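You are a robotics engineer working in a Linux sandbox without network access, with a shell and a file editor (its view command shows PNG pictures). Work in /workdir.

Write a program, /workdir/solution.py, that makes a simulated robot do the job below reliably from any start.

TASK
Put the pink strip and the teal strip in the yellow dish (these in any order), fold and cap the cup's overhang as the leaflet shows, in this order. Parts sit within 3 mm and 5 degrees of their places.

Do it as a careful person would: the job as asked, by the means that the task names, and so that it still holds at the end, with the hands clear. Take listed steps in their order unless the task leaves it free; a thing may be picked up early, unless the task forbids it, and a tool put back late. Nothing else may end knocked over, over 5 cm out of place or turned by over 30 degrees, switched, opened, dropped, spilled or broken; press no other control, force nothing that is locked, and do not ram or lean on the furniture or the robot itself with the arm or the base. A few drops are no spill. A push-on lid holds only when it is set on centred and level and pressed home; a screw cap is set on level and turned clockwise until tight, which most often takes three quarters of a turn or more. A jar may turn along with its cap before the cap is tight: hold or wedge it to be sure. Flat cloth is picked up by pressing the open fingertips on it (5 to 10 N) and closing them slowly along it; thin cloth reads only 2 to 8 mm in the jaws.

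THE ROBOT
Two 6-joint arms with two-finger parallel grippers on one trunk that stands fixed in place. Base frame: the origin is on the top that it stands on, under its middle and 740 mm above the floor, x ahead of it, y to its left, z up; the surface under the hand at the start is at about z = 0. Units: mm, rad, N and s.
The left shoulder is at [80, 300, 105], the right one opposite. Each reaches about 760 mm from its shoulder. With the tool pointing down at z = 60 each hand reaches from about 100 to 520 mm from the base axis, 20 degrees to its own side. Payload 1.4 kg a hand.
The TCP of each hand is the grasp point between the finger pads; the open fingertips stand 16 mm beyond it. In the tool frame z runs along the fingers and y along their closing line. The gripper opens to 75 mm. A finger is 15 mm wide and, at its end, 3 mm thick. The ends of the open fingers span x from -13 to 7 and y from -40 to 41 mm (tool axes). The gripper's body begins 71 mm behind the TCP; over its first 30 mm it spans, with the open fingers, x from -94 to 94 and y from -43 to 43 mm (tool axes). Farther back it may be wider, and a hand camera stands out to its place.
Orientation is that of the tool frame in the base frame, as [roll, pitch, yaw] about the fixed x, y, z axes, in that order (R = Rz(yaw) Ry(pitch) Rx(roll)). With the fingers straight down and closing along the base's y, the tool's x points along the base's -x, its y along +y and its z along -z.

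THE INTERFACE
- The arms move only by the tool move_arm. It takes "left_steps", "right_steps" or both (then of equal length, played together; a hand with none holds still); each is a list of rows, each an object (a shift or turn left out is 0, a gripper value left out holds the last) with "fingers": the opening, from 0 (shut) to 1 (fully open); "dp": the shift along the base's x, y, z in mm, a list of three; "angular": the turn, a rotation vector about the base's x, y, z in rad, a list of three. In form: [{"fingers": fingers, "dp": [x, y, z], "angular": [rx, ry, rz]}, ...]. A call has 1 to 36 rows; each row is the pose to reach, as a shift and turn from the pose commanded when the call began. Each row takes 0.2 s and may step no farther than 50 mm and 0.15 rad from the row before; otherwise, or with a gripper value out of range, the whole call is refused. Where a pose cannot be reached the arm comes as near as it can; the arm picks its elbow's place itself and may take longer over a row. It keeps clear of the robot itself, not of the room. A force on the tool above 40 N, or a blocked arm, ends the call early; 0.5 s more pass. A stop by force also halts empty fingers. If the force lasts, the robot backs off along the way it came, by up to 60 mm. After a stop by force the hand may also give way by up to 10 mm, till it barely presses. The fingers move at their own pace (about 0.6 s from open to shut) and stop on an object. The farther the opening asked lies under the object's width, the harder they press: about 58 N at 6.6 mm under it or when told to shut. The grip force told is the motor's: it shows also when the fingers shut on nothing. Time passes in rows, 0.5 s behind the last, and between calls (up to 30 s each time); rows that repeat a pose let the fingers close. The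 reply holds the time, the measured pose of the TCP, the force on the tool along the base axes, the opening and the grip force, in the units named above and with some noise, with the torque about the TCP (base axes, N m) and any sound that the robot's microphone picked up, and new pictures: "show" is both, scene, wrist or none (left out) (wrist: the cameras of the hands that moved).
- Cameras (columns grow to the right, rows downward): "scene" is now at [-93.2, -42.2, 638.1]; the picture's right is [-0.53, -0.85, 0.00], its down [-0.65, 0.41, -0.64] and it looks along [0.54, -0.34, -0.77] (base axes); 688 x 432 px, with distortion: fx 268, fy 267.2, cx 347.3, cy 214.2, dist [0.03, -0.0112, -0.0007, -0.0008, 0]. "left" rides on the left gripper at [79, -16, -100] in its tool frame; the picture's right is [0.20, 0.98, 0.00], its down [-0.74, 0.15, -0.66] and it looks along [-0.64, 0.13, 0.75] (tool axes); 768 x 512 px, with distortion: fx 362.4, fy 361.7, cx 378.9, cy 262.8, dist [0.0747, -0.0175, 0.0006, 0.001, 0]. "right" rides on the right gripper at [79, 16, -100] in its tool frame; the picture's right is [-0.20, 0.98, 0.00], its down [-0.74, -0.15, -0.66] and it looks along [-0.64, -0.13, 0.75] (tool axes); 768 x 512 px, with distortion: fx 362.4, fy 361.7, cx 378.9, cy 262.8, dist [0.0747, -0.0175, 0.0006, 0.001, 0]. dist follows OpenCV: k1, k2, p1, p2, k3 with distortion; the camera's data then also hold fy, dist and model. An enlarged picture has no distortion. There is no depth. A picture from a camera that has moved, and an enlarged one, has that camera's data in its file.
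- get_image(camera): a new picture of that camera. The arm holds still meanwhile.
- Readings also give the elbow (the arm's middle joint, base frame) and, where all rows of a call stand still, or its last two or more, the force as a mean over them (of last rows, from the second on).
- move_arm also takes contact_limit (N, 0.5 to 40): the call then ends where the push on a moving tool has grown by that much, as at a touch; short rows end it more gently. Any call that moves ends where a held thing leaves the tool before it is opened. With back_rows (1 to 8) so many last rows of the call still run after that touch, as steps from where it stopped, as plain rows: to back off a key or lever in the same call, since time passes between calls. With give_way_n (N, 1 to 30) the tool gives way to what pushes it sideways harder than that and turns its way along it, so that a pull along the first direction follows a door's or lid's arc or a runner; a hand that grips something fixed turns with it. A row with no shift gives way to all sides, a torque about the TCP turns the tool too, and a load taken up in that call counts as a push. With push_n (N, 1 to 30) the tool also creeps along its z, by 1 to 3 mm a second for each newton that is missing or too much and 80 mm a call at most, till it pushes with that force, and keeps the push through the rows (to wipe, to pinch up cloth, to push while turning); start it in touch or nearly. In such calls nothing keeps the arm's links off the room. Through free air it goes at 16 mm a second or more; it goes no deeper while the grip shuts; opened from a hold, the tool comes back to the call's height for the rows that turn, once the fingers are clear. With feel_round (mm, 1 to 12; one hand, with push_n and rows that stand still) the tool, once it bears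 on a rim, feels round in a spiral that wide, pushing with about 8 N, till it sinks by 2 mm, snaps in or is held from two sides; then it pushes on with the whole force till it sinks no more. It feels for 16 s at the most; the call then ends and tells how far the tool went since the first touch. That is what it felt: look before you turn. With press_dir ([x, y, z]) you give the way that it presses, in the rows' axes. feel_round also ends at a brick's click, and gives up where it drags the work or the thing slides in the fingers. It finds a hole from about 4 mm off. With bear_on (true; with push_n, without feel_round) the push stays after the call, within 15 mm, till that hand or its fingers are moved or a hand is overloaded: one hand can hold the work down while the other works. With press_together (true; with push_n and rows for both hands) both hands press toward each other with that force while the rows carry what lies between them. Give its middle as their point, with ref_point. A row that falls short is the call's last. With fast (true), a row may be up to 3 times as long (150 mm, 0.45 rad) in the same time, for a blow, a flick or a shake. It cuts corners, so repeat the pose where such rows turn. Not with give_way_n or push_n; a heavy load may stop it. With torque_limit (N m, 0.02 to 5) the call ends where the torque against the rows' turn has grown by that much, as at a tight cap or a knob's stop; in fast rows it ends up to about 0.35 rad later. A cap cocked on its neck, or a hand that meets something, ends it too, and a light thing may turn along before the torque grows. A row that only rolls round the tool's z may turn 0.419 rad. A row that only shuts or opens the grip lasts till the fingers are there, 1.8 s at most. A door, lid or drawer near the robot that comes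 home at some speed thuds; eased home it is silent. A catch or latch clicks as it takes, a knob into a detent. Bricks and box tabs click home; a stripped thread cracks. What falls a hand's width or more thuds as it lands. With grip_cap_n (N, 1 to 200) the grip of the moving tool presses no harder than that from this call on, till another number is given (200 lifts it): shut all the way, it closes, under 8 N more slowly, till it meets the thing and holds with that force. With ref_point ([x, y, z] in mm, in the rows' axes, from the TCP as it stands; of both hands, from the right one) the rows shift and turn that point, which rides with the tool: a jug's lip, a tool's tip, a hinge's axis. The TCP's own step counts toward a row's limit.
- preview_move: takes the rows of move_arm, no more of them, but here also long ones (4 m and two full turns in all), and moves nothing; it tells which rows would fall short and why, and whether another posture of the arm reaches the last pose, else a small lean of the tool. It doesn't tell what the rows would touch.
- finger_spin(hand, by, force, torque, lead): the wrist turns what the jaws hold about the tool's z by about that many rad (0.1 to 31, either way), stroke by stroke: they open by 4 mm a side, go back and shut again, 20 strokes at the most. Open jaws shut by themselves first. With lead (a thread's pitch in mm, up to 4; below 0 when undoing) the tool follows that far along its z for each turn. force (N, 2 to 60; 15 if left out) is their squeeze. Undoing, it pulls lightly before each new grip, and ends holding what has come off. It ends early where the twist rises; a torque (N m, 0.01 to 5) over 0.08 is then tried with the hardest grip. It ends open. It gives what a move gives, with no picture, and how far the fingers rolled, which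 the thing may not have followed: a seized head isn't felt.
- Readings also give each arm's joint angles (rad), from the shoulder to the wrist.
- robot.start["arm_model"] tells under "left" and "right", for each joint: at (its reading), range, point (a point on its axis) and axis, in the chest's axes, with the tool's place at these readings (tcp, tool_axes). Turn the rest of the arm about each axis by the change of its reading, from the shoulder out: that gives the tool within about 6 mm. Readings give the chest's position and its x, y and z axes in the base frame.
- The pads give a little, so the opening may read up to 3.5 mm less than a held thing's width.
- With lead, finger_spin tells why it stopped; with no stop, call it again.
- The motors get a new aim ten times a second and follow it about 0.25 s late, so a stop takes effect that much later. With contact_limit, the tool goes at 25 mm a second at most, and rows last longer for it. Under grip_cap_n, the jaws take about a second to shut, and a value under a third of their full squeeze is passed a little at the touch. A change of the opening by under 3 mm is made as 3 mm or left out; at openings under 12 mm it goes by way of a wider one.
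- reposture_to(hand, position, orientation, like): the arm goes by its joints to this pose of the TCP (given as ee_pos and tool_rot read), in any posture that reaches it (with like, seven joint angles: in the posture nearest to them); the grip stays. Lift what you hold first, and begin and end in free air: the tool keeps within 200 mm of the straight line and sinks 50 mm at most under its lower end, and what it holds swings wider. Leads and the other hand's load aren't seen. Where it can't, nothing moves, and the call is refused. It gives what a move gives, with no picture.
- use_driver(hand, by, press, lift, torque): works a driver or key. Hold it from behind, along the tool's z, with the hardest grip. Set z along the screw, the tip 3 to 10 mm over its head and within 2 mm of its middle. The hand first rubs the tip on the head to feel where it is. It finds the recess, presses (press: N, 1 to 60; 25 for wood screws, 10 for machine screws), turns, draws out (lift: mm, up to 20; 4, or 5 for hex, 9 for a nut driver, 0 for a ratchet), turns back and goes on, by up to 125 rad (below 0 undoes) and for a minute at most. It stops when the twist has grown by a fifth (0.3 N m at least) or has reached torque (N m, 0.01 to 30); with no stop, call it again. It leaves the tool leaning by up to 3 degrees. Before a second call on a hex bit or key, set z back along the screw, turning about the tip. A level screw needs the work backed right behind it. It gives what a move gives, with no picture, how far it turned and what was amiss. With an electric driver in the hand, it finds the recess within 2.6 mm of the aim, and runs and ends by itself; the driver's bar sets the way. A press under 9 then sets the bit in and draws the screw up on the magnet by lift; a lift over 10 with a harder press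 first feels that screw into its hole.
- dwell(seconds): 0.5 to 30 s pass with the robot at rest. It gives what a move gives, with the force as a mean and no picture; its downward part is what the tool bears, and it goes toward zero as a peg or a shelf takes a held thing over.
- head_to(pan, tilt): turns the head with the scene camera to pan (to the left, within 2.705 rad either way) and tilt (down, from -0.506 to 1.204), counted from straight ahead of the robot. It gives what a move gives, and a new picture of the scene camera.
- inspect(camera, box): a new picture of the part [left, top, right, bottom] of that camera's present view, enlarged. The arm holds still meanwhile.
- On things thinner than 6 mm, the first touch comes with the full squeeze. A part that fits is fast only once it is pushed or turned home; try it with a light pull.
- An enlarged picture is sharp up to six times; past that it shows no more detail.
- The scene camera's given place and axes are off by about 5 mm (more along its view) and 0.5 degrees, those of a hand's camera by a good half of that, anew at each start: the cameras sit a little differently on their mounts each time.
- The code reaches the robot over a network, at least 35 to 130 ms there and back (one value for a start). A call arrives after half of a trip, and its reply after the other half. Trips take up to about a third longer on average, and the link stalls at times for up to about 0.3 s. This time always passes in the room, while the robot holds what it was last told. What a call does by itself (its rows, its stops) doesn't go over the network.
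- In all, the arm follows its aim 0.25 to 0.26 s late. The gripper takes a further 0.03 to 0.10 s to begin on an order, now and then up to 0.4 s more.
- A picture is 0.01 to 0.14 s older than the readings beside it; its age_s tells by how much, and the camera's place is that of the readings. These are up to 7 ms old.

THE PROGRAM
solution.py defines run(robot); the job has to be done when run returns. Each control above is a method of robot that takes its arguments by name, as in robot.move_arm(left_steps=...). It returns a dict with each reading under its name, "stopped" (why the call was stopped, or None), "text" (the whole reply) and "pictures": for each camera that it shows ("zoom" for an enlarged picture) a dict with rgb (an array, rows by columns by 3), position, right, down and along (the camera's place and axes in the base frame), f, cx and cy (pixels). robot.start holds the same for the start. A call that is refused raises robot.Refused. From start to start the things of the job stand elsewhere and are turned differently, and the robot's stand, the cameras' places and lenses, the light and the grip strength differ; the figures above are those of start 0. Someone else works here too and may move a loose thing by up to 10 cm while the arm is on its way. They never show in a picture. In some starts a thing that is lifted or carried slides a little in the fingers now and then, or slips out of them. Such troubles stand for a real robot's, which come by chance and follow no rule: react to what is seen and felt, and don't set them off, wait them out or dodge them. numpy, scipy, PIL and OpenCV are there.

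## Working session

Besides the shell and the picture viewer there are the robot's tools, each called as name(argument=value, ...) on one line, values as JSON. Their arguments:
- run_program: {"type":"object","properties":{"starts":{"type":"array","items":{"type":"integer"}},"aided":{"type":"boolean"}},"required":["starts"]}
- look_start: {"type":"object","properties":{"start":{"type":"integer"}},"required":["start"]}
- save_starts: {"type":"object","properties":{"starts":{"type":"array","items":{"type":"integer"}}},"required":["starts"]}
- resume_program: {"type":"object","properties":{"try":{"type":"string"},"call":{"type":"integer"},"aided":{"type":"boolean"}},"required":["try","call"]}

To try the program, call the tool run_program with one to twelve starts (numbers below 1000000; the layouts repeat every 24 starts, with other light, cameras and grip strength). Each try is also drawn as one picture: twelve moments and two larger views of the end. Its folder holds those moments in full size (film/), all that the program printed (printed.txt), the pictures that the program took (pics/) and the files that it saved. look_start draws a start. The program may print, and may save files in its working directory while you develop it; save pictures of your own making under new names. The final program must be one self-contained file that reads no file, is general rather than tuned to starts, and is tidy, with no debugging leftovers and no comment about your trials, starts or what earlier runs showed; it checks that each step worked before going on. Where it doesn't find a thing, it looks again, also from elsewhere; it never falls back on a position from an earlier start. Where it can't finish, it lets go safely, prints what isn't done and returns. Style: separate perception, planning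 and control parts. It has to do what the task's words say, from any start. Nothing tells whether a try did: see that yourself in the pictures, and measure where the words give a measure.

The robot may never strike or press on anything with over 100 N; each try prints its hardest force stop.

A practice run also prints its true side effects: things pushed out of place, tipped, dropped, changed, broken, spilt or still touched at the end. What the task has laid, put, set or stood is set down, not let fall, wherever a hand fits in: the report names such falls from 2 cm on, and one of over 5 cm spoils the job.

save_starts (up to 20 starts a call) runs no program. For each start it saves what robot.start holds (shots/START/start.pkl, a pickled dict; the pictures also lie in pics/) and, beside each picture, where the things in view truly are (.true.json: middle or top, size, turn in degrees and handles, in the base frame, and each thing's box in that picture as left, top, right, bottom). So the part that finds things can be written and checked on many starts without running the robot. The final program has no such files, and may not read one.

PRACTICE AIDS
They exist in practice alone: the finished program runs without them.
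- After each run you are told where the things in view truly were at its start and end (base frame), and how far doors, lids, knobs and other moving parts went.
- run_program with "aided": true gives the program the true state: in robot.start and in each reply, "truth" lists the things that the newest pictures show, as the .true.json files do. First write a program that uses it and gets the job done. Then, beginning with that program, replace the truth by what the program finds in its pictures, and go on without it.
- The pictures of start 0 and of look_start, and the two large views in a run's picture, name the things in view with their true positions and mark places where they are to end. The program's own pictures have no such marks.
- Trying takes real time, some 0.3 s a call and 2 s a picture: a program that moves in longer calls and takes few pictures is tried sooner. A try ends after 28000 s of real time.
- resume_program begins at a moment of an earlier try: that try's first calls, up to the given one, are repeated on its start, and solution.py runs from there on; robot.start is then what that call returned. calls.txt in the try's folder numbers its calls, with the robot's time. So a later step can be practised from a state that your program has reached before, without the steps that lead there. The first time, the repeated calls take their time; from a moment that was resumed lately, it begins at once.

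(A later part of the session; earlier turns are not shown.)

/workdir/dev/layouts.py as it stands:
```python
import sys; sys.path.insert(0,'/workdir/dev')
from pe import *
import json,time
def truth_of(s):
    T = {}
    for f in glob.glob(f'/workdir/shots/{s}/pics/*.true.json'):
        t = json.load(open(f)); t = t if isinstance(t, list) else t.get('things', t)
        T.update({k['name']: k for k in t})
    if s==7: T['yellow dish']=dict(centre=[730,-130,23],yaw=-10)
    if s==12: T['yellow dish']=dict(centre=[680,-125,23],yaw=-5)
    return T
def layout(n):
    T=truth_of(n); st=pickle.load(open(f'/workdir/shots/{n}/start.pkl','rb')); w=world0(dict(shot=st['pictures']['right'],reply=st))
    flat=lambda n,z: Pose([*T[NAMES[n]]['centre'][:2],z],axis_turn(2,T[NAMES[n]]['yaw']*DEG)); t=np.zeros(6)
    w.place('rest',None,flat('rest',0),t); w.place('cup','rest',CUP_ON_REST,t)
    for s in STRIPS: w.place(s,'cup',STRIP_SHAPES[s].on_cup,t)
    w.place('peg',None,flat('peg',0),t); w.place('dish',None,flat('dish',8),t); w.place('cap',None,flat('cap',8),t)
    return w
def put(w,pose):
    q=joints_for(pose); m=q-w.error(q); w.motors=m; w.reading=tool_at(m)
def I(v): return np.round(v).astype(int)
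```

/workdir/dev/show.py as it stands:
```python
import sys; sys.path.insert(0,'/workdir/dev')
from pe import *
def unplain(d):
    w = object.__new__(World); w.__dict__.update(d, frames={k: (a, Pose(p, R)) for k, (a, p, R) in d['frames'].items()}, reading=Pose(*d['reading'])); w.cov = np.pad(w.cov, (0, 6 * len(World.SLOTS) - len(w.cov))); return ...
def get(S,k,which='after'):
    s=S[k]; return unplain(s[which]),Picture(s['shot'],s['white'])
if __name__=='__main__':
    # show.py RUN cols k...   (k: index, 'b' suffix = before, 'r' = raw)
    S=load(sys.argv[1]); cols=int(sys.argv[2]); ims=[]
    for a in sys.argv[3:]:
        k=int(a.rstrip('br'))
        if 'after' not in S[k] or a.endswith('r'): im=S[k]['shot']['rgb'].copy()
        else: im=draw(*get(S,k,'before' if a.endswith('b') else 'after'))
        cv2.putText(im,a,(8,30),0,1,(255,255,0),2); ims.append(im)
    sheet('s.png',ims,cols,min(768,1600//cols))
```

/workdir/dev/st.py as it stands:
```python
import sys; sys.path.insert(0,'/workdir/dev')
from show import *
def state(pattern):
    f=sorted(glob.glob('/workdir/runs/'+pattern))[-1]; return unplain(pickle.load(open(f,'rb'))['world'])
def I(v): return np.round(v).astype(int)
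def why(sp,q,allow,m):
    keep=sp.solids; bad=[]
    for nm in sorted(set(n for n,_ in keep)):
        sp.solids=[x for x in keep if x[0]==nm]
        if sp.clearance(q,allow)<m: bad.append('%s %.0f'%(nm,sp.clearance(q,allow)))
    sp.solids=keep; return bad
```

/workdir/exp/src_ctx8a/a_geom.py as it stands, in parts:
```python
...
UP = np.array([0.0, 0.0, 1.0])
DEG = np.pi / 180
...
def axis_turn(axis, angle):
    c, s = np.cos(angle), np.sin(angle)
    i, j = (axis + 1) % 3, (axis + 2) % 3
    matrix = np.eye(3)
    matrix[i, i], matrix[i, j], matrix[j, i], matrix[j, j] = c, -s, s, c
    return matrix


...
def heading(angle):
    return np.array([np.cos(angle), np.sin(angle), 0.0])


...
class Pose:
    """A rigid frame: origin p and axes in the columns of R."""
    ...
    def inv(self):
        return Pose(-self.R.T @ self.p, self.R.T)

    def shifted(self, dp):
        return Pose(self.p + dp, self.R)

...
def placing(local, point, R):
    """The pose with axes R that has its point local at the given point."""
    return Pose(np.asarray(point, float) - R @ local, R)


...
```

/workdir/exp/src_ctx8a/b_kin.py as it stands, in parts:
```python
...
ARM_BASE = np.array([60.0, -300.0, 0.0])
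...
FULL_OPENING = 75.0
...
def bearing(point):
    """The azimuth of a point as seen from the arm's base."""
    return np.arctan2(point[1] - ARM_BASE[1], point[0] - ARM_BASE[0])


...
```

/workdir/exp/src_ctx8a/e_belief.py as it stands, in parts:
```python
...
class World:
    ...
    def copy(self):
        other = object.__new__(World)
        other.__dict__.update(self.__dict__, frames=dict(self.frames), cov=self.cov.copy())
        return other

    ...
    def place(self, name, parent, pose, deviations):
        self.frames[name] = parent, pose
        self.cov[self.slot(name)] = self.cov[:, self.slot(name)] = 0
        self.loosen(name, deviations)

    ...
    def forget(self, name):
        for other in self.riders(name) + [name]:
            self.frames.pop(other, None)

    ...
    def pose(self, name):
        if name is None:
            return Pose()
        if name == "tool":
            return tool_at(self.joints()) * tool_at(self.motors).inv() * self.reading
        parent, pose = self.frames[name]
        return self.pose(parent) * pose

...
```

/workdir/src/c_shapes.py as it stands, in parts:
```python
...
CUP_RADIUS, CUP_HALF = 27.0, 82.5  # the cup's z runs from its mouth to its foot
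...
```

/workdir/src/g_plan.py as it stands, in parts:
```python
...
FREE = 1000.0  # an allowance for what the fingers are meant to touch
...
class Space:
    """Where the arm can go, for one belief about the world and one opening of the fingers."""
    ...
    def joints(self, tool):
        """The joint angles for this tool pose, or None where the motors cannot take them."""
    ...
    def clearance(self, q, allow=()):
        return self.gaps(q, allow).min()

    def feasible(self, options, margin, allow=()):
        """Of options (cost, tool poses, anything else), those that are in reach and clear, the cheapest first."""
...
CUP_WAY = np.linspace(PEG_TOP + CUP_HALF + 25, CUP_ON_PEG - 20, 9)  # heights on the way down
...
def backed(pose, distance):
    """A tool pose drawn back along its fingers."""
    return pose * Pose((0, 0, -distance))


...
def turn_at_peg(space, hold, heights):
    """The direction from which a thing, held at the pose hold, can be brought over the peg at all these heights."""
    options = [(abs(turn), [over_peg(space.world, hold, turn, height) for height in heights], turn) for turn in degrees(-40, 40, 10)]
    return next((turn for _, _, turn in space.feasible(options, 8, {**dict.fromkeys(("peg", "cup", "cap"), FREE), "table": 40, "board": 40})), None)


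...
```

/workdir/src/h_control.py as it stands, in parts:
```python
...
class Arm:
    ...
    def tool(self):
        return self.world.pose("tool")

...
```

```bash
cd /workdir && cat dev/hooks.py; cat dev/tr.py; cat mk.sh lg.sh build.sh; ls runs | tr '\n' ' '
```

```text
# ---- dev hooks
import pickle, time, traceback, json
LOG = open('log.txt', 'w'); SHOTS = []; TRUTH = {}
def say(*a): print(*a, file=LOG, flush=True)
np.set_printoptions(precision=1, suppress=True, linewidth=200)
NAMES = {'rest': 'wooden cup rest', 'peg': 'purple cup peg', 'dish': 'yellow dish', 'cap': 'gold foot cap', 'cup': 'slim cup', 'board': 'small pine board'}
def plain(w): return dict(w.__dict__, frames={k: (a, p.p, p.R) for k, (a, p) in w.frames.items()}, reading=(w.reading.p, w.reading.R), cov=w.cov.copy())
def unplain(d):
    w = object.__new__(World); w.__dict__.update(d, frames={k: (a, Pose(p, R)) for k, (a, p, R) in d['frames'].items()}, reading=Pose(*d['reading'])); w.cov = np.pad(w.cov, (0, 6 * len(World.SLOTS) - len(w.cov))); return w
class Spy:
    def __init__(s, robot, n=0):
        s.robot = robot; s.start = robot.start; s.Refused = robot.Refused; s.n = n; s.last = robot.start; s.keep(robot.start)
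    def keep(s, r):
        if 'right_ee_pos' in r: s.last = r
        for t in r.get('truth', []): TRUTH[t['name']] = t
        if 'right' in r.get('pictures', {}):
            SHOTS.append(dict(n=s.n, shot=r['pictures']['right'], reply={k: v for k, v in s.last.items() if k != 'pictures'}, truth=dict(TRUTH), seen=[t['name'] for t in r.get('truth', [])]))
    def __getattr__(s, name):
        f = getattr(s.robot, name)
        def call(**kw):
            r = f(**kw); s.n += 1; s.keep(r)
            extra = [l for l in r['text'].splitlines() if not l.startswith(('left_', 'right_', 'chest', 'time_s', 'head pan', 'right joints allow'))]
            if name == 'move_arm' and JOB: a = JOB[0].arm.aim; row = kw['right_steps'][-1]; c = Pose(a.p + row['dp'], rot(row['angular']) @ a.R); rd = reading_of(r); qc = joints_for(c); extra.insert(0, 'off %s' % (rd.p - c.p) + (' dq %s' % ((joints_for(rd) - qc) / DEG * 10).round().astype(int) if qc is not None and joints_for(rd) is not None else ''))
            if name != 'get_image': say('      #%d t%.0f r%d p %s w %.1f/%.0f F %s %s' % (s.n, r['time_s'], len(kw.get('right_steps', [])), np.array(r['right_ee_pos']), r['right_gripper_width'], r['right_gripper_force'], np.array(r['right_contact_force']).round(), ' | '.join(extra + ['STOPPED %s' % r['stopped']] * bool(r['stopped']))[:400]))
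            return r
        return call
def save_shots():
    for s in SHOTS:
        s['shot'] = dict(s['shot'], rgb=cv2.imencode('.jpg', s['shot']['rgb'], [1, 98, cv2.IMWRITE_JPEG_SAMPLING_FACTOR, cv2.IMWRITE_JPEG_SAMPLING_FACTOR_444])[1])
    pickle.dump(SHOTS, open('shots.pkl', 'wb'))
_observed = observed
def observed(world, picture, wanted=None):
    before = plain(world); w, seen, missed = _observed(world, picture, wanted); k = len(SHOTS) - 1
    SHOTS[k]['before'] = before; SHOTS[k]['after'] = plain(w); SHOTS[k]['white'] = JOB[0].white; o = ''
    for n in w.things():
        if n in seen:
            if n in world.frames:
                a, b = (x.pose('tool').inv() * x.pose(n) for x in (world, w)); d, t = a.gap(b); o += ' %s(%.1f,%.1f)' % (n, d, t / DEG)
            else: o += ' %s(new)' % n
            if n in NAMES and NAMES[n] in SHOTS[k]['seen']: o += str((w.pose(n)((0, 0, 6 * (n == 'cap'))) - TRUTH[NAMES[n]]['centre'])[:3 if n in ('cap', 'cup') else 2].round())
    say('    pic %d #%d%s %s' % (k, SHOTS[k]['n'], o, 'MISSED %s' % missed if missed else ''))
    return w, seen, missed
JOB = []; DEPTH = [0]
def traced(cls, name):
    f = getattr(cls, name)
    def g(s, *a, **k):
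        say(' ' * DEPTH[0] + '>', name, *[x for x in a if isinstance(x, (str, int, float))]); DEPTH[0] += 1
        try: r = f(s, *a, **k)
        finally: DEPTH[0] -= 1
        if r is False: say(' ' * DEPTH[0] + '<', name, 'False')
        return r
    setattr(cls, name, g)
for _n, _f in list(vars(Job).items()):
    if callable(_f) and _n not in ('__init__', 'look', 'view', 'learn_print'): traced(Job, _n)
def saving(name):
    f = getattr(Job, name)
    def g(s, *a, **k):
        checkpoint(s, '%s_%s_%d' % (name, a[0] if a and isinstance(a[0], str) else '', s.arm.robot.n)); return f(s, *a, **k)
    setattr(Job, name, g)
for _n in list(vars(Job)):
    if _n.startswith(('pick_', 'put_', 'fold_tabs')): saving(_n)
def checkpoint(job, tag):
    a = job.arm; say('CHECKPOINT', tag, a.robot.n)
    pickle.dump(dict(n=a.robot.n, world=plain(job.world), aim=(a.aim.p, a.aim.R), lead=(a.lead.p, a.lead.R), white=job.white, reply={k: v for k, v in a.reply.items() if k != 'pictures'},
                     extra={k: (v.p, v.R) if isinstance(v, Pose) else v for k, v in vars(job).items() if k not in ('arm', 'white', 'picture')}), open('state_%s.pkl' % tag, 'wb'))
def begin(robot, blob=None):
    if blob is None: job = Job(Spy(robot))
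    else:
        import base64, zlib
        d = pickle.loads(zlib.decompress(base64.b64decode(blob))); job = object.__new__(Job); a = job.arm = object.__new__(Arm); job.white = d['white']; job.board_home = None; job.__dict__.update(d['extra']); job.board_home = job.board_home and Pose(*job.board_home)
        a.robot = Spy(robot, d['n']); a.robot.last = d['reply']; a.world = unplain(d['world']); a.aim = Pose(*d['aim']); a.lead = Pose(*d['lead']); a.sounds = []; a.load = next((n for n in a.world.things() if a.world.frames[n][0] == 'tool'), None); a.reply = d['reply']
    JOB[:] = [job]; return job
def guarded(f):
    def run(robot):
        try: f(robot)
        except GiveUp as e: say('GIVEUP', e); print('Not done:', e)
        except Exception: say(traceback.format_exc()); print('EXC', traceback.format_exc()[-300:])
        finally: save_shots(); say('END', json.dumps(TRUTH))
    return run
from st import *
S=load(sys.argv[1]); last=None
for k,s in enumerate(S):
    t=s['truth']; o=[(n[:5],t[n]['centre'][:2],t[n].get('yaw')) for n in ('gold foot cap','small pine board') if n in t]
    if o!=last: print(k,'#%d'%s['n'],o,'radial',I(np.linalg.norm(np.array(t['gold foot cap']['centre'][:2])-ARM_BASE[:2])) if 'gold foot cap' in t else '')
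    last=o
#!/bin/bash
# mk.sh STATEGLOB FIRST : resume build of exp/all.py
cd /workdir; f=$(ls runs/$1 | sort -t_ -k5 -n | head -n 1); echo $f; ./build.sh exp/all.py $f; echo "FIRST = $2" >> solution.py
#!/bin/bash
# lg.sh RUN FROMPATTERN N
sed -n "/$2/,\$p" /workdir/runs/$1/log.txt | grep -v "^END\|^ *> go\|^CHECKPOINT" | sed 's/dq \[[^]]*\]//; s/  */ /g' | cut -c1-${4:-170} | head -n ${3:-60}
#!/bin/bash
# usage: build.sh [exp/x.py [runs/NNN_startS/state_TAG.pkl]]   (no argument: the final program)
cd /workdir
if [ -z "$1" ]; then cat src/*.py > solution.py; else cat src/*.py dev/hooks.py $1 > solution.py
python3 - "$2" >> solution.py <<'PY'
import sys,base64,zlib,pickle
if sys.argv[1]:
    b=open(sys.argv[1],'rb').read(); print('STATE =',base64.b64encode(zlib.compress(b))); print('resume at call',pickle.loads(b)['n'],file=sys.stderr)
else: print('STATE = None')
PY
fi
python3 -m py_compile solution.py
003_start12 003_start22 003_start3 003_start6 004_start12 005_start12 005_start7 006_start12 006_start7 007_start12 008_start12 009_start12 010_start12 011_start12 012_start12 013_start12 014_start12 015_start25 015_start27 015_start29 015_start32 015_start41 015_start42 015_start45 015_start47 016_start0 017_start0 018_start0 019_start0 020_start0 021_start0 022_start0 023_start1 023_start2 023_start4 023_start5 023_start6 023_start7 024_start4 025_start4 026_start4 027_start49 027_start50 027_start51 027_start53 027_start54 027_start58 027_start59 027_start60 027_start62 027_start63 028_start9 029_start9 030_start9 031_start9 032_start9 033_start9 034_start9 035_start12 035_start13 035_start17 035_start20 035_start3 035_start54 035_start58 035_start62 035_start8 035_start9 036_start8 037_start8 038_start8 039_start8 040_start3 041_start8 042_start8 043_start8 044_start20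 
```

```bash
cd /workdir && export PYTHONPATH=$PYTHONPATH:dev
cat > exp/t_cuprake.py <<'E'
from layouts import *
from st import why
def rake_pose(hold, point, ahead, tilt):
    facing = hold.R.T @ UP
    upright = placing(np.zeros(3), (CUP_RADIUS, 0, CUP_HALF), axis_turn(2, -np.arctan2(facing[1], facing[0])))
    return Pose(point, axis_turn(2, ahead) @ axis_turn(1, -tilt)) * upright * hold.inv()
for n in range(24):
    w=layout(n); cap=w.pose('cap'); R=np.linalg.norm((cap.p-ARM_BASE)[:2])
    if R<675: print(n,I(R)); continue
    sp=Space(w,FULL_OPENING); cup=w.pose('cup'); top=cup.R.T@UP; out=[]
    for z in (22,38,66):
      for lean in (25,20,15,10,5,0):
        ok=None
        for round_ in (0,5,-5,10,-10,15,-15,20,-20):
            axes = axis_turn(2, np.arctan2(top[1], top[0]) + round_*DEG) @ axis_turn(1, -np.pi / 2 - lean*DEG) @ axis_turn(2, np.pi)
            g=Pose((0,0,z),axes); tool=cup*g
            if next(sp.feasible([(0,[backed(tool,55),tool,tool.shifted(30*UP)])],8,{'cup':FREE,'rest':5}),None): ok=g; break
        if ok is None: continue
        w2=w.copy(); w2.forget('pink'); w2.forget('teal'); w2.place('cup','tool',ok.inv(),np.zeros(6)); s2=Space(w2,53)
        peg=turn_at_peg(s2,ok.inv(),CUP_WAY)
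        best=None
        for tilt in range(0,50,5):
            for gap in range(80,-40,-4):
                a=bearing(cap.p); t=rake_pose(ok.inv(),cap.p+(30+gap)*heading(a),a,tilt*DEG); q=s2.joints(t)
                if q is not None and q[2]>0.55: break
            else: continue
            t2=t.shifted(-(gap+max(R-660,20))*heading(a)); q2=s2.joints(t2)
            if q2 is None: continue
            al={'cap':FREE,'board':FREE,'table':FREE}
            c=min(s2.clearance(q,al),s2.clearance(q2,al))
            if c>10 and (best is None or gap>best[0]): best=(gap,tilt,int(c))
        out.append((z,lean,peg is not None,best)); break
    print(n,I(R),out)
E
python3 exp/t_cuprake.py
```

```text
0 610
1 649
2 532
3 689 [(22, 10, True, None)]
4 674
5 556
6 580
7 595
8 745 [(22, 10, True, (-16, 10, 13))]
9 744 [(22, 10, True, (-16, 10, 13))]
10 558
11 701 [(22, 10, True, (8, 5, 18))]
12 695 [(22, 5, True, (8, 0, 11))]
13 704 [(22, 10, True, (8, 5, 18))]
14 594
15 574
16 696 [(22, 10, True, (16, 5, 13))]
17 721 [(22, 10, True, (4, 10, 13))]
18 546
19 689 [(22, 10, True, None)]
20 756 [(22, 10, True, (-28, 10, 13))]
21 626
22 638
23 689 [(22, 10, True, (20, 5, 11))]
```

```bash
cd /workdir && export PYTHONPATH=$PYTHONPATH:dev && sed -i "s/^    sp=Space(w,FULL_OPENING); cup/    w.forget('pink'); w.forget('teal'); sp=Space(w,FULL_OPENING); cup/; s/for z in (22,38,66)/for z in (36,50,60,70)/; s/g=Pose((0,0,z),axes)/g=Pose(top*UPZ+(0,0,z),axes)/" exp/t_cuprake.py && sed -i "2a import sys; UPZ=float(sys.argv[1])" exp/t_cuprake.py && (python3 exp/t_cuprake.py 0 > /tmp/a0 & python3 exp/t_cuprake.py 5 > /tmp/a5; wait); grep '\[' /tmp/a0; echo; grep '\[' /tmp/a5
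```

```text
3 689 [(36, 20, True, (60, 20, 14)), (50, 15, True, (68, 20, 19)), (60, 15, True, (80, 25, 18)), (70, 15, True, (80, 25, 22))]
8 745 [(36, 10, True, (12, 20, 10)), (50, 10, True, (28, 25, 12)), (60, 10, True, (32, 25, 19)), (70, 5, True, (36, 25, 17))]
9 744 [(36, 25, True, (32, 30, 13)), (50, 15, True, (40, 30, 10)), (60, 15, True, (44, 30, 16)), (70, 10, True, (48, 30, 14))]
11 701 [(36, 15, True, (36, 15, 15)), (50, 10, True, (60, 20, 11)), (60, 10, True, (76, 25, 11)), (70, 10, True, (80, 25, 18))]
12 695 [(36, 20, True, (52, 20, 15)), (50, 15, True, (64, 20, 19)), (60, 15, True, (80, 25, 18)), (70, 15, True, (80, 25, 27))]
13 704 [(36, 20, True, (44, 20, 17)), (50, 20, True, (64, 25, 17)), (60, 15, True, (72, 25, 18)), (70, 15, True, (80, 30, 16))]
16 696 [(36, 20, True, (52, 20, 15)), (50, 10, True, (64, 20, 11)), (60, 10, True, (80, 25, 11)), (70, 5, True, (80, 25, 13))]
17 721 [(36, 25, True, (40, 25, 24)), (50, 25, True, (60, 30, 18)), (60, 25, True, (80, 35, 11)), (70, 25, True, (80, 35, 20))]
19 689 [(36, 10, True, (40, 10, 12)), (50, 5, True, (60, 15, 12)), (60, 0, True, (64, 15, 13)), (70, 0, True, (76, 20, 13))]
20 756 [(36, 15, True, (0, 20, 10)), (50, 10, True, (-12, 15, 12)), (60, 10, True, (32, 30, 13)), (70, 10, True, (36, 30, 14))]
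23 689 [(36, 20, True, (60, 20, 14)), (50, 15, True, (68, 20, 19)), (60, 15, True, (80, 25, 18)), (70, 15, True, (80, 25, 27))]

3 689 [(36, 20, True, (64, 20, 12)), (50, 15, True, (72, 20, 17)), (60, 15, True, (80, 25, 16)), (70, 15, True, (80, 20, 22))]
8 745 [(36, 10, True, (4, 15, 17)), (50, 10, True, (32, 25, 11)), (60, 10, True, (36, 25, 18)), (70, 5, True, (40, 25, 15))]
9 744 [(36, 25, True, (36, 30, 11)), (50, 15, True, (32, 25, 19)), (60, 15, True, (48, 30, 15)), (70, 10, True, (52, 30, 12))]
11 701 [(36, 15, True, (44, 15, 13)), (50, 10, True, (48, 15, 12)), (60, 10, True, (68, 20, 15)), (70, 10, True, (80, 25, 18))]
12 695 [(36, 20, True, (60, 20, 13)), (50, 15, True, (68, 20, 17)), (60, 15, True, (80, 25, 16)), (70, 15, True, (80, 25, 25))]
13 704 [(36, 20, True, (48, 20, 16)), (50, 15, True, (60, 20, 17)), (60, 15, True, (76, 25, 16)), (70, 15, True, (80, 25, 25))]
16 696 [(36, 20, True, (60, 20, 13)), (50, 10, True, (56, 15, 19)), (60, 10, True, (72, 20, 19)), (70, 5, True, (80, 25, 11))]
17 721 [(36, 25, True, (44, 25, 22)), (50, 25, True, (64, 30, 17)), (60, 25, True, (68, 30, 24)), (70, 25, True, (80, 35, 19))]
19 689 [(36, 10, True, (44, 10, 12)), (50, 5, True, (64, 15, 11)), (60, 5, True, (80, 20, 12)), (70, 0, True, (80, 20, 13))]
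20 756 [(36, 10, True, (-8, 15, 11)), (50, 10, True, (20, 25, 10)), (60, 10, True, (36, 30, 10)), (70, 10, True, (40, 30, 15))]
23 689 [(36, 20, True, (64, 20, 12)), (50, 15, True, (72, 20, 17)), (60, 15, True, (80, 25, 16)), (70, 15, True, (80, 25, 25))]
```

```bash
cd /workdir && cat src/d_vision.py src/f_find.py
```

```text
# ================================================================ perception: pictures

# Hue from, hue to (degrees), least and most saturation, least brightness.
COLOURS = {"peg": (240, 292, 0.28, 1.0, 0.08), "dish": (43, 68, 0.36, 1.0, 0.15), "rest": (22, 41, 0.30, 0.64, 0.13),
           "board": (22, 41, 0.25, 0.68, 0.13), "cap": (26, 44, 0.65, 1.0, 0.10), "pink": (320, 347, 0.28, 1.0, 0.15),
           "teal": (163, 188, 0.35, 1.0, 0.10)}


class Picture:
    """A picture of the hand's camera, undistorted and white balanced."""

    def __init__(self, shot, white):
        self.K = np.array([[shot["f"], 0, shot["cx"]], [0, shot["fy"], shot["cy"]], [0, 0, 1]])
        dist = np.array(shot["dist"], float)
        self.rgb = cv2.undistort(shot["rgb"], self.K, dist).astype(np.float32) / white.astype(np.float32)
        covered = cv2.undistort(np.full(self.rgb.shape[:2], 255, np.uint8), self.K, dist) == 255
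        self.frame = cv2.erode(covered.astype(np.uint8), np.ones((9, 9)), borderValue=0) > 0
        self.hsv = cv2.cvtColor(cv2.GaussianBlur(self.rgb, (0, 0), 0.8) / 255, cv2.COLOR_RGB2HSV)
        self.masks = {}
        shades = cv2.GaussianBlur(np.sqrt(self.rgb), (0, 0), 1)
        self.contrast = np.linalg.norm(np.concatenate(np.gradient(shades, axis=(0, 1)), axis=-1), axis=-1)
        self.edges = self.contrast > 0.17

    def mask(self, name):
        """The pixels that have this thing's colour."""
        if name not in self.masks:
            hue, saturation, value = self.hsv.transpose(2, 0, 1)
            h0, h1, s0, s1, v0 = COLOURS[name]
            self.masks[name] = (hue > h0) & (hue < h1) & (saturation > s0) & (saturation <= s1) & (value > v0)
        return self.masks[name]

    def pixels(self, points):
        """Where points of the camera's frame show."""
        return points[..., :2] / np.maximum(points[..., 2:], 10) * self.K[[0, 1], [0, 1]] + self.K[:2, 2]

    def rays(self, pixels):
        flat = (np.asarray(pixels, float) - self.K[:2, 2]) / self.K[[0, 1], [0, 1]]
        return np.concatenate([flat, np.ones_like(flat[..., :1])], axis=-1)

    def silhouette(self, pieces, margin=0, scale=1.0):
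        """The pixels covered by convex pieces that are given in the camera's frame."""
        image = np.zeros([round(n * scale) for n in self.frame.shape], np.uint8)
        for piece in pieces:
            if piece[:, 2].max() > 10:
                hull = cv2.convexHull((self.pixels(piece) * scale * 8).astype(np.int32))
                cv2.fillConvexPoly(image, hull, 1, shift=3)
                if margin:
                    cv2.polylines(image, [hull], True, 1, 2 * margin + 1, shift=3)
        return image > 0

    def holds(self, region, pixels):
        """Whether each of the pixels lies in a region of the picture."""
        index = np.round(pixels).astype(int)
        inside = ((index >= 0) & (index < region.shape[::-1])).all(axis=-1)
        index = np.where(inside[..., None], index, 0)
        return inside & region[index[..., 1], index[..., 0]]

    def colours_at(self, pixels):
        where = [pixels[..., 1], pixels[..., 0]]
        return np.stack([map_coordinates(self.rgb[..., k], where, order=1, mode="nearest") for k in range(3)], axis=-1)

    def outline(self, mask, region):
        """Points where a mask's border runs along an edge within a region, set on that edge to a part of a pixel."""
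        contours = cv2.findContours(mask.astype(np.uint8), cv2.RETR_LIST, cv2.CHAIN_APPROX_NONE)[0]
        points = np.vstack([np.zeros((0, 2), int)] + [c[::3, 0] for c in contours if len(c) > 30])
        points = points[self.holds(region, points)]
        soft = cv2.GaussianBlur(mask.astype(np.float32), (0, 0), 1.5)
        slope = np.stack([cv2.Sobel(soft, -1, 1, 0), cv2.Sobel(soft, -1, 0, 1)], axis=-1)[points[:, 1], points[:, 0]]
        outward = -slope / (np.linalg.norm(slope, axis=1, keepdims=True) + 1e-6)
        steps = np.arange(-2.5, 3.51, 0.25)
        colours = self.colours_at(points[:, None] + steps[:, None] * outward[:, None])
        colours -= colours[:, :2].mean(axis=1, keepdims=True)
        change = colours[:, -2:].mean(axis=1, keepdims=True)
        outside = (colours * change).sum(axis=2) / ((change ** 2).sum(axis=2) + 1e-6)
        points = points + (steps[-1] + 0.125 - np.clip(outside, 0, 1).sum(axis=1) * 0.25)[:, None] * outward
        return points[self.holds(self.edges, points) & (np.linalg.norm(change[:, 0], axis=1) > 9)]


def nearest_on_outline(picture, pieces, points):
    """For each image point: its signed distance from the joint outline of convex pieces (given in the
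    camera's frame), and the outward normal and the point in space of the outline there."""
    rows = np.arange(len(points))
    distance, normal, source = np.full(len(points), np.inf), np.zeros((len(points), 2)), np.zeros((len(points), 3))
    for piece in pieces:
        pixels = picture.pixels(piece)
        order = cv2.convexHull(pixels.astype(np.float32), returnPoints=False)[:, 0]
        following = np.roll(order, -1)
        edge = pixels[following] - pixels[order]
        length = np.linalg.norm(edge, axis=1) + 1e-9
        normals = np.c_[edge[:, 1], -edge[:, 0]] / length[:, None]
        offset = points[:, None] - pixels[order]
        t = np.clip((offset * edge).sum(axis=2) / length ** 2, 0, 1)
        away = offset - t[..., None] * edge
        k = (away ** 2).sum(axis=2).argmin(axis=1)
        away, t = away[rows, k], t[rows, k]
        size = np.linalg.norm(away, axis=1) + 1e-9
        sign = np.where(((offset * normals).sum(axis=2) <= 0).all(axis=1), -1.0, 1.0)
        a, b = piece[order[k]], piece[following[k]]
        t = t * a[:, 2] / (t * a[:, 2] + (1 - t) * b[:, 2])
        better = sign * size < distance
        distance[better] = (sign * size)[better]
        normal[better] = (away * (sign / size)[:, None])[better]
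        source[better] = (a + t[:, None] * (b - a))[better]
    return distance, normal, source


# ================================================================ perception: finding and following things

TABLE_LOW, TABLE_HIGH = np.array([120.0, -390.0]), np.array([900.0, 20.0])  # where things are looked for
STANDS_AT = {"peg": 0.0, "rest": 0.0, "dish": BOARD_TOP, "cap": BOARD_TOP, "board": 0.0}
FIRST_SPREAD = {"peg": spread((60, 60, 0.1), 0.05), "cap": spread((60, 60, 2.5), (8, 8, 0)),
                **dict.fromkeys(("rest", "dish", "board"), spread((60, 60, 0.1), (0.05, 0.05, 20)))}
SLIDE_SPREAD = {"cup": spread(2.5, 3), "dish": spread(3, 4), "cap": spread((1.5, 1.5, 3), (5, 5, 0)), **dict.fromkeys(STRIPS, spread((3, 0.3, 3), (2, 10, 2)))}
PRINT_SHAPE, PRINT_STEP, PATCH = (320, 170), 0.5, 28  # the cup's print is kept as a map with 0.5 mm a cell


def white_of(shot, camera):
    """The camera's colour cast, from the grey table top."""
    picture = Picture(shot, np.ones(3))
    spots = corners(np.arange(150, 650, 8), np.arange(-360, -100, 8), (0,))
    pixels = picture.pixels(camera.inv()(spots))
    colours = picture.colours_at(pixels[picture.holds(picture.frame, pixels)])
    colours = colours[(colours.min(axis=1) > 60) & (colours.min(axis=1) > 0.7 * colours.max(axis=1))]
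    return np.median(colours / colours.mean(axis=1, keepdims=True), axis=0) if len(colours) > 50 else np.ones(3)


def grown(mask, radius):
    return cv2.dilate(mask.astype(np.uint8), cv2.getStructuringElement(cv2.MORPH_ELLIPSE, (2 * radius + 1,) * 2)) > 0


def open_view(world, picture, name, margin=8):
    """The pixels in which nothing known stands in front of a thing."""
    def depth(thing):
        return np.inf if thing == "board" else np.linalg.norm(np.vstack(world.seen_from_camera(thing)).mean(axis=0))

    region = picture.frame & ~picture.silhouette(world.seen_from_camera("tool"), margin)
    for other in world.things():
        if other not in world.chain(name) and ({name, "tool"} & set(world.chain(other)) or depth(other) < depth(name)):
            region &= ~picture.silhouette(world.seen_from_camera(other), 2 if other in STRIPS else 4)
    return region


def agreement(world, picture, name):
    """How much of a thing's expected outline is in view, and how well edges and colour bear it out."""
    shape, region = picture.silhouette(world.seen_from_camera(name)), open_view(world, picture, name)
    rim = grown(shape, 1) & ~shape
    mask = picture.mask(name)
    border = grown(~mask, 2) & (grown(mask, 3) | grown(picture.edges, 1))
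    whole = cv2.arcLength(cv2.convexHull(picture.pixels(np.vstack(world.seen_from_camera(name))).astype(np.float32)), True)
    outlined = (rim & region & border).sum() / max((rim & region).sum(), 1)
    coloured = (shape & region & grown(mask, 1)).sum() / max((shape & region).sum(), 1)
    return (rim & region).sum() / max(min(whole, 2500), rim.sum(), 1), min(outlined, coloured * (3 if name == "cap" else 1.3))


def fitted_outlines(world, picture, outlines, widest, noise=0.75, start=None):
    """The belief that brings things' outlines onto the given pixels."""
    outlines = {name: pixels[::1 + len(pixels) // 300] for name, pixels in outlines.items() if len(pixels) > 3}

    def misfit(belief):
        return [np.concatenate(part) for part in zip(*(belief.outline_misfit(picture, *item) for item in outlines.items()))]

    return world.fitted(misfit, widest, noise, 25 * len(outlines), start) if outlines else world


def followed(world, picture, names, widest=40):
    """The belief after fitting things to the outlines of their colours, near where they are expected."""
    if names == ["cap"]:
        return cap_followed(world, picture)
    fit = world
    for reach in (widest, 8):
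        near = {name: open_view(fit, picture, name) & picture.silhouette(fit.seen_from_camera(name), reach) for name in names}
        fit = fitted_outlines(world, picture, {name: picture.outline(picture.mask(name), near[name]) for name in names}, reach, start=fit)
    return fit


def cap_scores(picture, view, shifts, gold, edges):
    """How well the cap, shifted along and tipped about its axes, lays its rims on edges and its wall on its colour."""
    eye = view.inv().p
    ahead, side = np.arctan2(eye[1], eye[0]), np.arccos(CAP_RADIUS / max(np.hypot(*eye[:2]), CAP_RADIUS))
    near, front, ends, far = (np.array([heading(ahead + angle) for angle in angles]) for angles in (
        np.linspace(-side, side, 15), np.linspace(-0.8, 0.8, 9), (-side, side), np.linspace(side, 2 * np.pi - side, 15)))
    turns = Rotation.from_rotvec(np.c_[shifts[:, 3:], np.zeros(len(shifts))]).as_matrix()

    def mean_of(image, directions, radius, *heights):
        points = np.vstack([radius * directions + height * UP for height in heights])
        pixels = picture.pixels(view(points @ turns.transpose(0, 2, 1) + shifts[:, None, :3]))
        return map_coordinates(image, [pixels[..., 1], pixels[..., 0]], order=1).mean(axis=1)

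    steepness = turns[:, :, 2] @ unit(eye - CAP_HEIGHT * UP)  # bare metal loses its colour where it is seen at a graze
    rims = mean_of(edges, near, 29.85, 0, 0, 10.5) * 1.5 + mean_of(edges, near, 28.4, CAP_HEIGHT) / 2 + mean_of(edges, ends, 29.85, 1, 4, 7, 10) + mean_of(edges, far, 28.6, CAP_HEIGHT)
    inside = mean_of(gold, front, 29.85, 2, 5, 8) + np.clip((steepness - 0.37) * 10, -1, 1) * mean_of(gold, far, 18, CAP_HEIGHT) / 2
    outside = mean_of(gold, near, 32, -2) + mean_of(gold, ends, 32.5, 3, 8) + mean_of(gold, far, 32, CAP_HEIGHT + 2)
    return rims + inside - outside / 2


def cap_followed(world, picture):
    """The belief after trying the cap in many likely poses, and then fitting it to the edges round the best."""
    pose, region = world.pose("cap"), open_view(world, picture, "cap", 2)
    slopes = world.slopes("cap", pose([[0, 0, 0]] * 3 + [[0, 1, 0], [-1, 0, 0]]), pose.R.T[[0, 1, 2, 2, 2]])
    slopes[3:] -= slopes[2]
    firmness = np.linalg.inv(slopes @ world.cov @ slopes.T + 1e-6 * np.eye(5))
    shift, cov = np.zeros(5), 2.5 * np.linalg.inv(firmness + np.diag(spread(8, 10)[:5] ** -2))
    gold, edges = (picture.mask("cap") - 0.5) * region, (np.tanh(picture.contrast / 0.35) - 0.2) * region
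    random = np.random.default_rng(0)
    for blur in (4, 3, 2.2, 1.6, 1.2, 0.9, 0.7, 0.7):
        shifts = random.multivariate_normal(shift, cov, 1200)
        scores = cap_scores(picture, world.view_of("cap"), shifts, *(cv2.GaussianBlur(image, (0, 0), blur) for image in (gold, edges)))
        best = shifts[np.argsort(0.01 * ((shifts @ firmness) * shifts).sum(axis=1) - scores)[:60]]
        shift, cov = best.mean(axis=0), 1.8 * np.cov(best.T)
    fit = world.corrected(world.cov @ slopes.T @ firmness @ shift)
    for _ in range(2):
        outline = picture.outline(picture.silhouette(fit.seen_from_camera("cap")), open_view(fit, picture, "cap", 3))
        fit = fitted_outlines(world, picture, {"cap": outline}, 4, 0.6, fit)
    return fit


def with_fingertips(world, picture):
    """The belief after finding the dark fingertips, which tell how the camera sits on the hand."""
    view = world.view_of("tool")
    tips = [view(corners((-22, 14), (y - 12, y + 12), (-2, 24))) for y in (-world.opening / 2, world.opening / 2)]
    region, value = picture.silhouette(tips), picture.hsv[..., 2]
    dark = value < np.sqrt(np.prod(np.percentile(value[region], (10, 75))))
    return fitted_outlines(world, picture, {"tool": picture.outline(dark, region)}, 20, 0.5)


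def on_level(picture, camera, pixels, height):
    """Where pixels' rays meet a level plane."""
    rays = picture.rays(pixels) @ camera.R.T
    return camera.p + rays * (height - camera.p[2]) / np.minimum(rays[..., 2:], -1e-3)


def patches(mask):
    """The largest connected patches of a mask."""
    _, labels, stats, _ = cv2.connectedComponentsWithStats(mask.astype(np.uint8))
    areas = stats[1:, cv2.CC_STAT_AREA]
    return [labels == k + 1 for k in np.argsort(-areas)[:5] if areas[k] > 25]


def rest_by_strips(world, picture):
    """Where the rest may stand, going by the strips on its cup: the teal one lies left of the pink one."""
    strips = [on_level(picture, world.pose("camera"), np.argwhere(patch)[:, ::-1], 75)[:, :2]
              for name in STRIPS for patch in patches(picture.mask(name))[:1]]
    if len(strips) < 2:
        return []
    pink, teal = (strip.mean(axis=0) for strip in strips)
    x, y = np.linalg.eigh(sum(np.cov(strip.T) for strip in strips))[1][:, 1]
    side = np.sign((teal - pink) @ [-y, x])
    middle = Pose([*(pink + teal) / 2, 0], axis_turn(2, np.arctan2(side * y, side * x) - 0.04))
    return [middle * Pose((along, 0, 0)) for along in (0, -15, 15)]


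def searched(world, picture, name):
    """Poses at which a thing's shape covers a patch of its colour, the best first."""
    camera, riders = world.pose("camera"), world.riders(name)
    beneath = () if name == "board" else ("rest", "dish", "board")
    others = [other for other in world.things() if other not in (name, *riders, *beneath)]
    hidden = picture.silhouette(sum((world.seen_from_camera(other) for other in others + ["tool"]), []), 4)
    region = (picture.frame & ~hidden)[::2, ::2]
    mask = picture.mask(name)[::2, ::2] & region
    turns = FIRST_SPREAD[name][5] > 10 * DEG

    def pose_of(x, y, yaw):
        return Pose((x, y, STANDS_AT[name]), axis_turn(2, yaw))

    def overlap(place, patch):
        view = camera.inv() * pose_of(*place)
        shape = picture.silhouette([view(piece) for piece in PIECES[name]], scale=0.5) & region
        wanted = patch | mask & shape
        if name == "rest" and "cup" in riders:
            shape &= ~picture.silhouette([(view * CUP_ON_REST)(PIECES["cup"][0])], scale=0.5)
        return (shape & wanted).sum() / max((shape | wanted).sum(), 1)

    def climb(place, patch):
        best = overlap(place, patch)
        for size in (24, 12, 6, 3):
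            moves = np.diag([size, size, size / 100])[:3 if turns else 2]
            for _ in range(8):
                score, step = max(((overlap(place + move, patch), move) for move in (*moves, *-moves)), key=lambda pair: pair[0])
                if score <= best:
                    break
                best, place = score, place + step
        return best, pose_of(*place[:2], (place[2] + np.pi / 2) % np.pi - np.pi / 2)

    found = []
    for patch in patches(mask):
        height = STANDS_AT[name] + np.vstack(PIECES[name])[:, 2].mean()
        spot = on_level(picture, camera, 2 * np.argwhere(patch).mean(axis=0)[::-1], height)
        if on_table(spot) and unit(camera.p - spot)[2] > 0.2:
            found += [climb(np.r_[spot[:2], yaw], patch) for yaw in (degrees(-60, 60, 40) if turns else [0.0])]
    return [pose for score, pose in sorted(found, key=lambda pair: -pair[0]) if score > 0.55]


def on_table(point):
    return np.all(point[:2] > TABLE_LOW) and np.all(point[:2] < TABLE_HIGH)


def found_anew(world, picture, name):
    """The belief after finding a thing anywhere in the picture; None if it does not show."""
    first = name not in world.frames
    strips = [strip for strip in STRIPS if name == "rest" and (first or strip in world.riders(name))]
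    poses = rest_by_strips(world, picture) if len(strips) == 2 else []
    if not (first and strips):
        poses += searched(world, picture, name)[:3]
    best, found = 0.72, None
    for pose in poses:
        fit = world.copy()
        fit.place(name, None, pose, FIRST_SPREAD[name])
        if first and strips:
            fit.place("cup", "rest", CUP_ON_REST, spread((0.3, 0.3, 1.5), (0.2, 0.2, 3)))
            for strip in strips:
                fit.place(strip, "cup", STRIP_SHAPES[strip].on_cup, spread(0.5, 0.7))
        fit = followed(fit, picture, [*strips, name], 30 if strips else 14)
        shown, shares = np.transpose([agreement(fit, picture, member) for member in (*strips, name)])
        whole = shown[-1] > (0.3 if name in ("rest", "board") else 0.55) and (not first or np.all(shown[:-1] > 0.5))
        if whole and on_table(fit.pose(name).p) and shares.min() > best:
            best, found = shares.min(), fit
    return found


def cup_surface(rows, columns):
    """Points on the cup's side, from their places in its unrolled print."""
    angle = (np.asarray(columns) - PRINT_SHAPE[1] / 2) * PRINT_STEP / CUP_RADIUS
    return np.stack([CUP_RADIUS * np.cos(angle), CUP_RADIUS * np.sin(angle), (rows - PRINT_SHAPE[0] / 2) * PRINT_STEP], axis=-1)


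def unrolled(world, picture):
    """The pattern on the cup's side, laid flat, and where the picture shows it well."""
    view, surface = world.view_of("cup"), cup_surface(*np.indices(PRINT_SHAPE))
    points = view(surface)
    facing = -(unit(points) * ((surface * [1, 1, 0]) @ view.R.T)).sum(axis=-1) / CUP_RADIUS
    pixels = picture.pixels(points)
    shown = (facing > 0.3) & (points[..., 2] < 450 * facing) & picture.holds(open_view(world, picture, "cup"), pixels)
    weight = shown[..., None] * np.ones(3, np.float32)
    shades = cv2.GaussianBlur(np.log(picture.colours_at(pixels) + 12), (0, 0), 1)
    ground = cv2.GaussianBlur(shades * weight, (0, 0), 7) / (cv2.GaussianBlur(weight, (0, 0), 7) + 1e-4)
    return np.clip(shades - ground, -0.4, 0.3) * weight, shown


def peak_of(scores):
    """Where a row of scores is highest, to a part of a step."""
    k = int(np.clip(np.argmax(scores), 1, len(scores) - 2))
    a, b, c = scores[k - 1:k + 2]
    return k + np.clip((c - a) / max(4 * b - 2 * a - 2 * c, 1e-9), -1, 1)


def print_marks(world, picture, reach):
    """Marks of the cup's remembered print, the pixels at which they show, and how many were in view."""
    (pattern, known), (current, shown) = world.cup_print, unrolled(world, picture)
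    current = np.pad(current, ((reach, reach), (reach, reach), (0, 0)))
    places, shifts, tried = [], [], 0
    for row, column in itertools.product(range(0, PRINT_SHAPE[0] - PATCH, 16), range(0, PRINT_SHAPE[1] - PATCH, 14)):
        patch = np.s_[row:row + PATCH, column:column + PATCH]
        if known[patch].mean() > 0.75 and shown[patch].mean() > 0.9 and pattern[patch].std() > 0.06:
            tried += 1
            window = current[row:row + PATCH + 2 * reach, column:column + PATCH + 2 * reach]
            scores = cv2.matchTemplate(window, pattern[patch], cv2.TM_CCOEFF_NORMED)
            if scores.max() > 0.6:
                places.append(np.array([row, column]) + (PATCH - 1) / 2)
                shifts.append([peak_of(scores.max(axis=1)) - reach, peak_of(scores.max(axis=0)) - reach])
    places, shifts = np.reshape(places, (-1, 2)), np.reshape(shifts, (-1, 2))
    view = world.view_of("cup")
    return cup_surface(*places.T), picture.pixels(view(cup_surface(*(places + shifts).T))), tried


def cup_sides(world, picture):
    """Points on the cup's two straight edges, found within a few pixels of where they are expected."""
    view, region = world.view_of("cup"), open_view(world, picture, "cup")
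    eye, steps, found = view.inv().p, np.arange(-4.5, 4.6, 0.5), []
    for side, z in itertools.product((-1, 1), np.arange(-78, 70, 13)):
        angle = np.arctan2(eye[1], eye[0]) + side * np.arccos(CUP_RADIUS / max(np.hypot(*eye[:2]), CUP_RADIUS))
        line = picture.pixels(view(CUP_RADIUS * heading(angle) + np.outer(z + np.arange(0, 13, 0.5), UP)))
        if picture.holds(region, line).all():
            across = unit(line[-1] - line[0])[::-1] * [1, -1]
            colours = picture.colours_at(line[:, None] + steps[:, None] * across)
            strength = np.linalg.norm(np.median(colours[:, 3:] - colours[:, :-3], axis=0), axis=1)
            if strength.max() > 7 and 0 < strength.argmax() < len(strength) - 1:
                found.append(line.mean(axis=0) + (steps[0] + 0.5 * (peak_of(strength) + 1.5)) * across)
    return np.reshape(found, (-1, 2))


def with_cup(world, picture):
    """The belief after fitting the cup to its print and its sides, how many marks were in view and how many agree."""
    tried = agreeing = 0
    if world.cup_print is not None:
        fit = world
        for reach in (36, 16, 5):
            marks, pixels, tried = print_marks(fit, picture, reach)
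            if len(marks) < 5:
                return world, tried, 0
            fit = world.fitted(lambda belief: belief.mark_misfit(picture, "cup", marks, pixels), 90, 1.2, 25, fit)
        agreeing = (np.abs(fit.mark_misfit(picture, "cup", marks, pixels)[0]).reshape(-1, 2).max(axis=1) < 2.5).sum()
        if agreeing < max(5, 0.3 * tried):
            return world, tried, 0
        world = fit
    return fitted_outlines(world, picture, {"cup": cup_sides(world, picture)}, 5, 0.6), tried, agreeing


def remember_print(world, picture):
    """Add what the picture shows of the cup's print to what is known of it."""
    pattern, shown = unrolled(world, picture)
    if world.cup_print is not None:
        old, known = world.cup_print
        pattern, shown = np.where(known[..., None], old, pattern), shown | known
    if shown.mean() > 0.15:
        world.cup_print = pattern, shown


def tracked(world, picture, name):
    """The belief after fitting a thing near where it is expected. Where that goes badly, it may have slid or been moved."""
    fit, held = followed(world, picture, [name]), name in world.riders("tool")
    shown, share = agreement(fit, picture, name)
    strained = world.surprise(fit, name) > 4
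    if (share < 0.85 or strained) and (held or name in STANDS_AT and shown > 0.3):
        loose = world.copy()
        loose.loosen(name, SLIDE_SPREAD[name] if held or world.frames[name][0] else FIRST_SPREAD[name] / 3)
        loose = followed(loose, picture, [name])
        if agreement(loose, picture, name)[1] > (share - 0.02 if strained else max(share + 0.08, 0.85)):
            return loose
    return fit


def observed(world, picture, wanted=None):
    """The belief after a picture, the things that it showed, and those that were not where expected.

    The wanted thing goes first. It, and things that are unknown or missing, are searched in the whole picture.
    """
    seen, missed = set(), set()
    for name in dict.fromkeys([wanted] * (wanted in COLOURS) + ["peg", "dish", "rest", "cap", *STRIPS]):
        if name in world.frames and agreement(world, picture, name)[0] > (0.35 if name == "dish" else 0.15):
            fit = tracked(world, picture, name)
            shown, share = agreement(fit, picture, name)
            if share > 0.65:
                world = fit
                seen.add(name)
            elif shown > (0.22 if name == "rest" else 0.4):
                missed.add(name)
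        sought = name in missed or name not in world.frames or name == wanted and name not in seen
        if sought and name in STANDS_AT and name not in world.riders("tool"):
            fit = found_anew(world, picture, name)
            if fit is not None:
                world = fit
                seen.add(name)
                missed.discard(name)
    if "cup" in world.frames:
        if "cup" in world.riders("tool"):
            world.loosen("cup", SLIDE_SPREAD["cup"])
        world, tried, agreeing = with_cup(world, picture)
        if agreeing:
            seen.add("cup")
            remember_print(world, picture)
        elif tried > 12:
            missed.add("cup")
    return world, seen, missed
```

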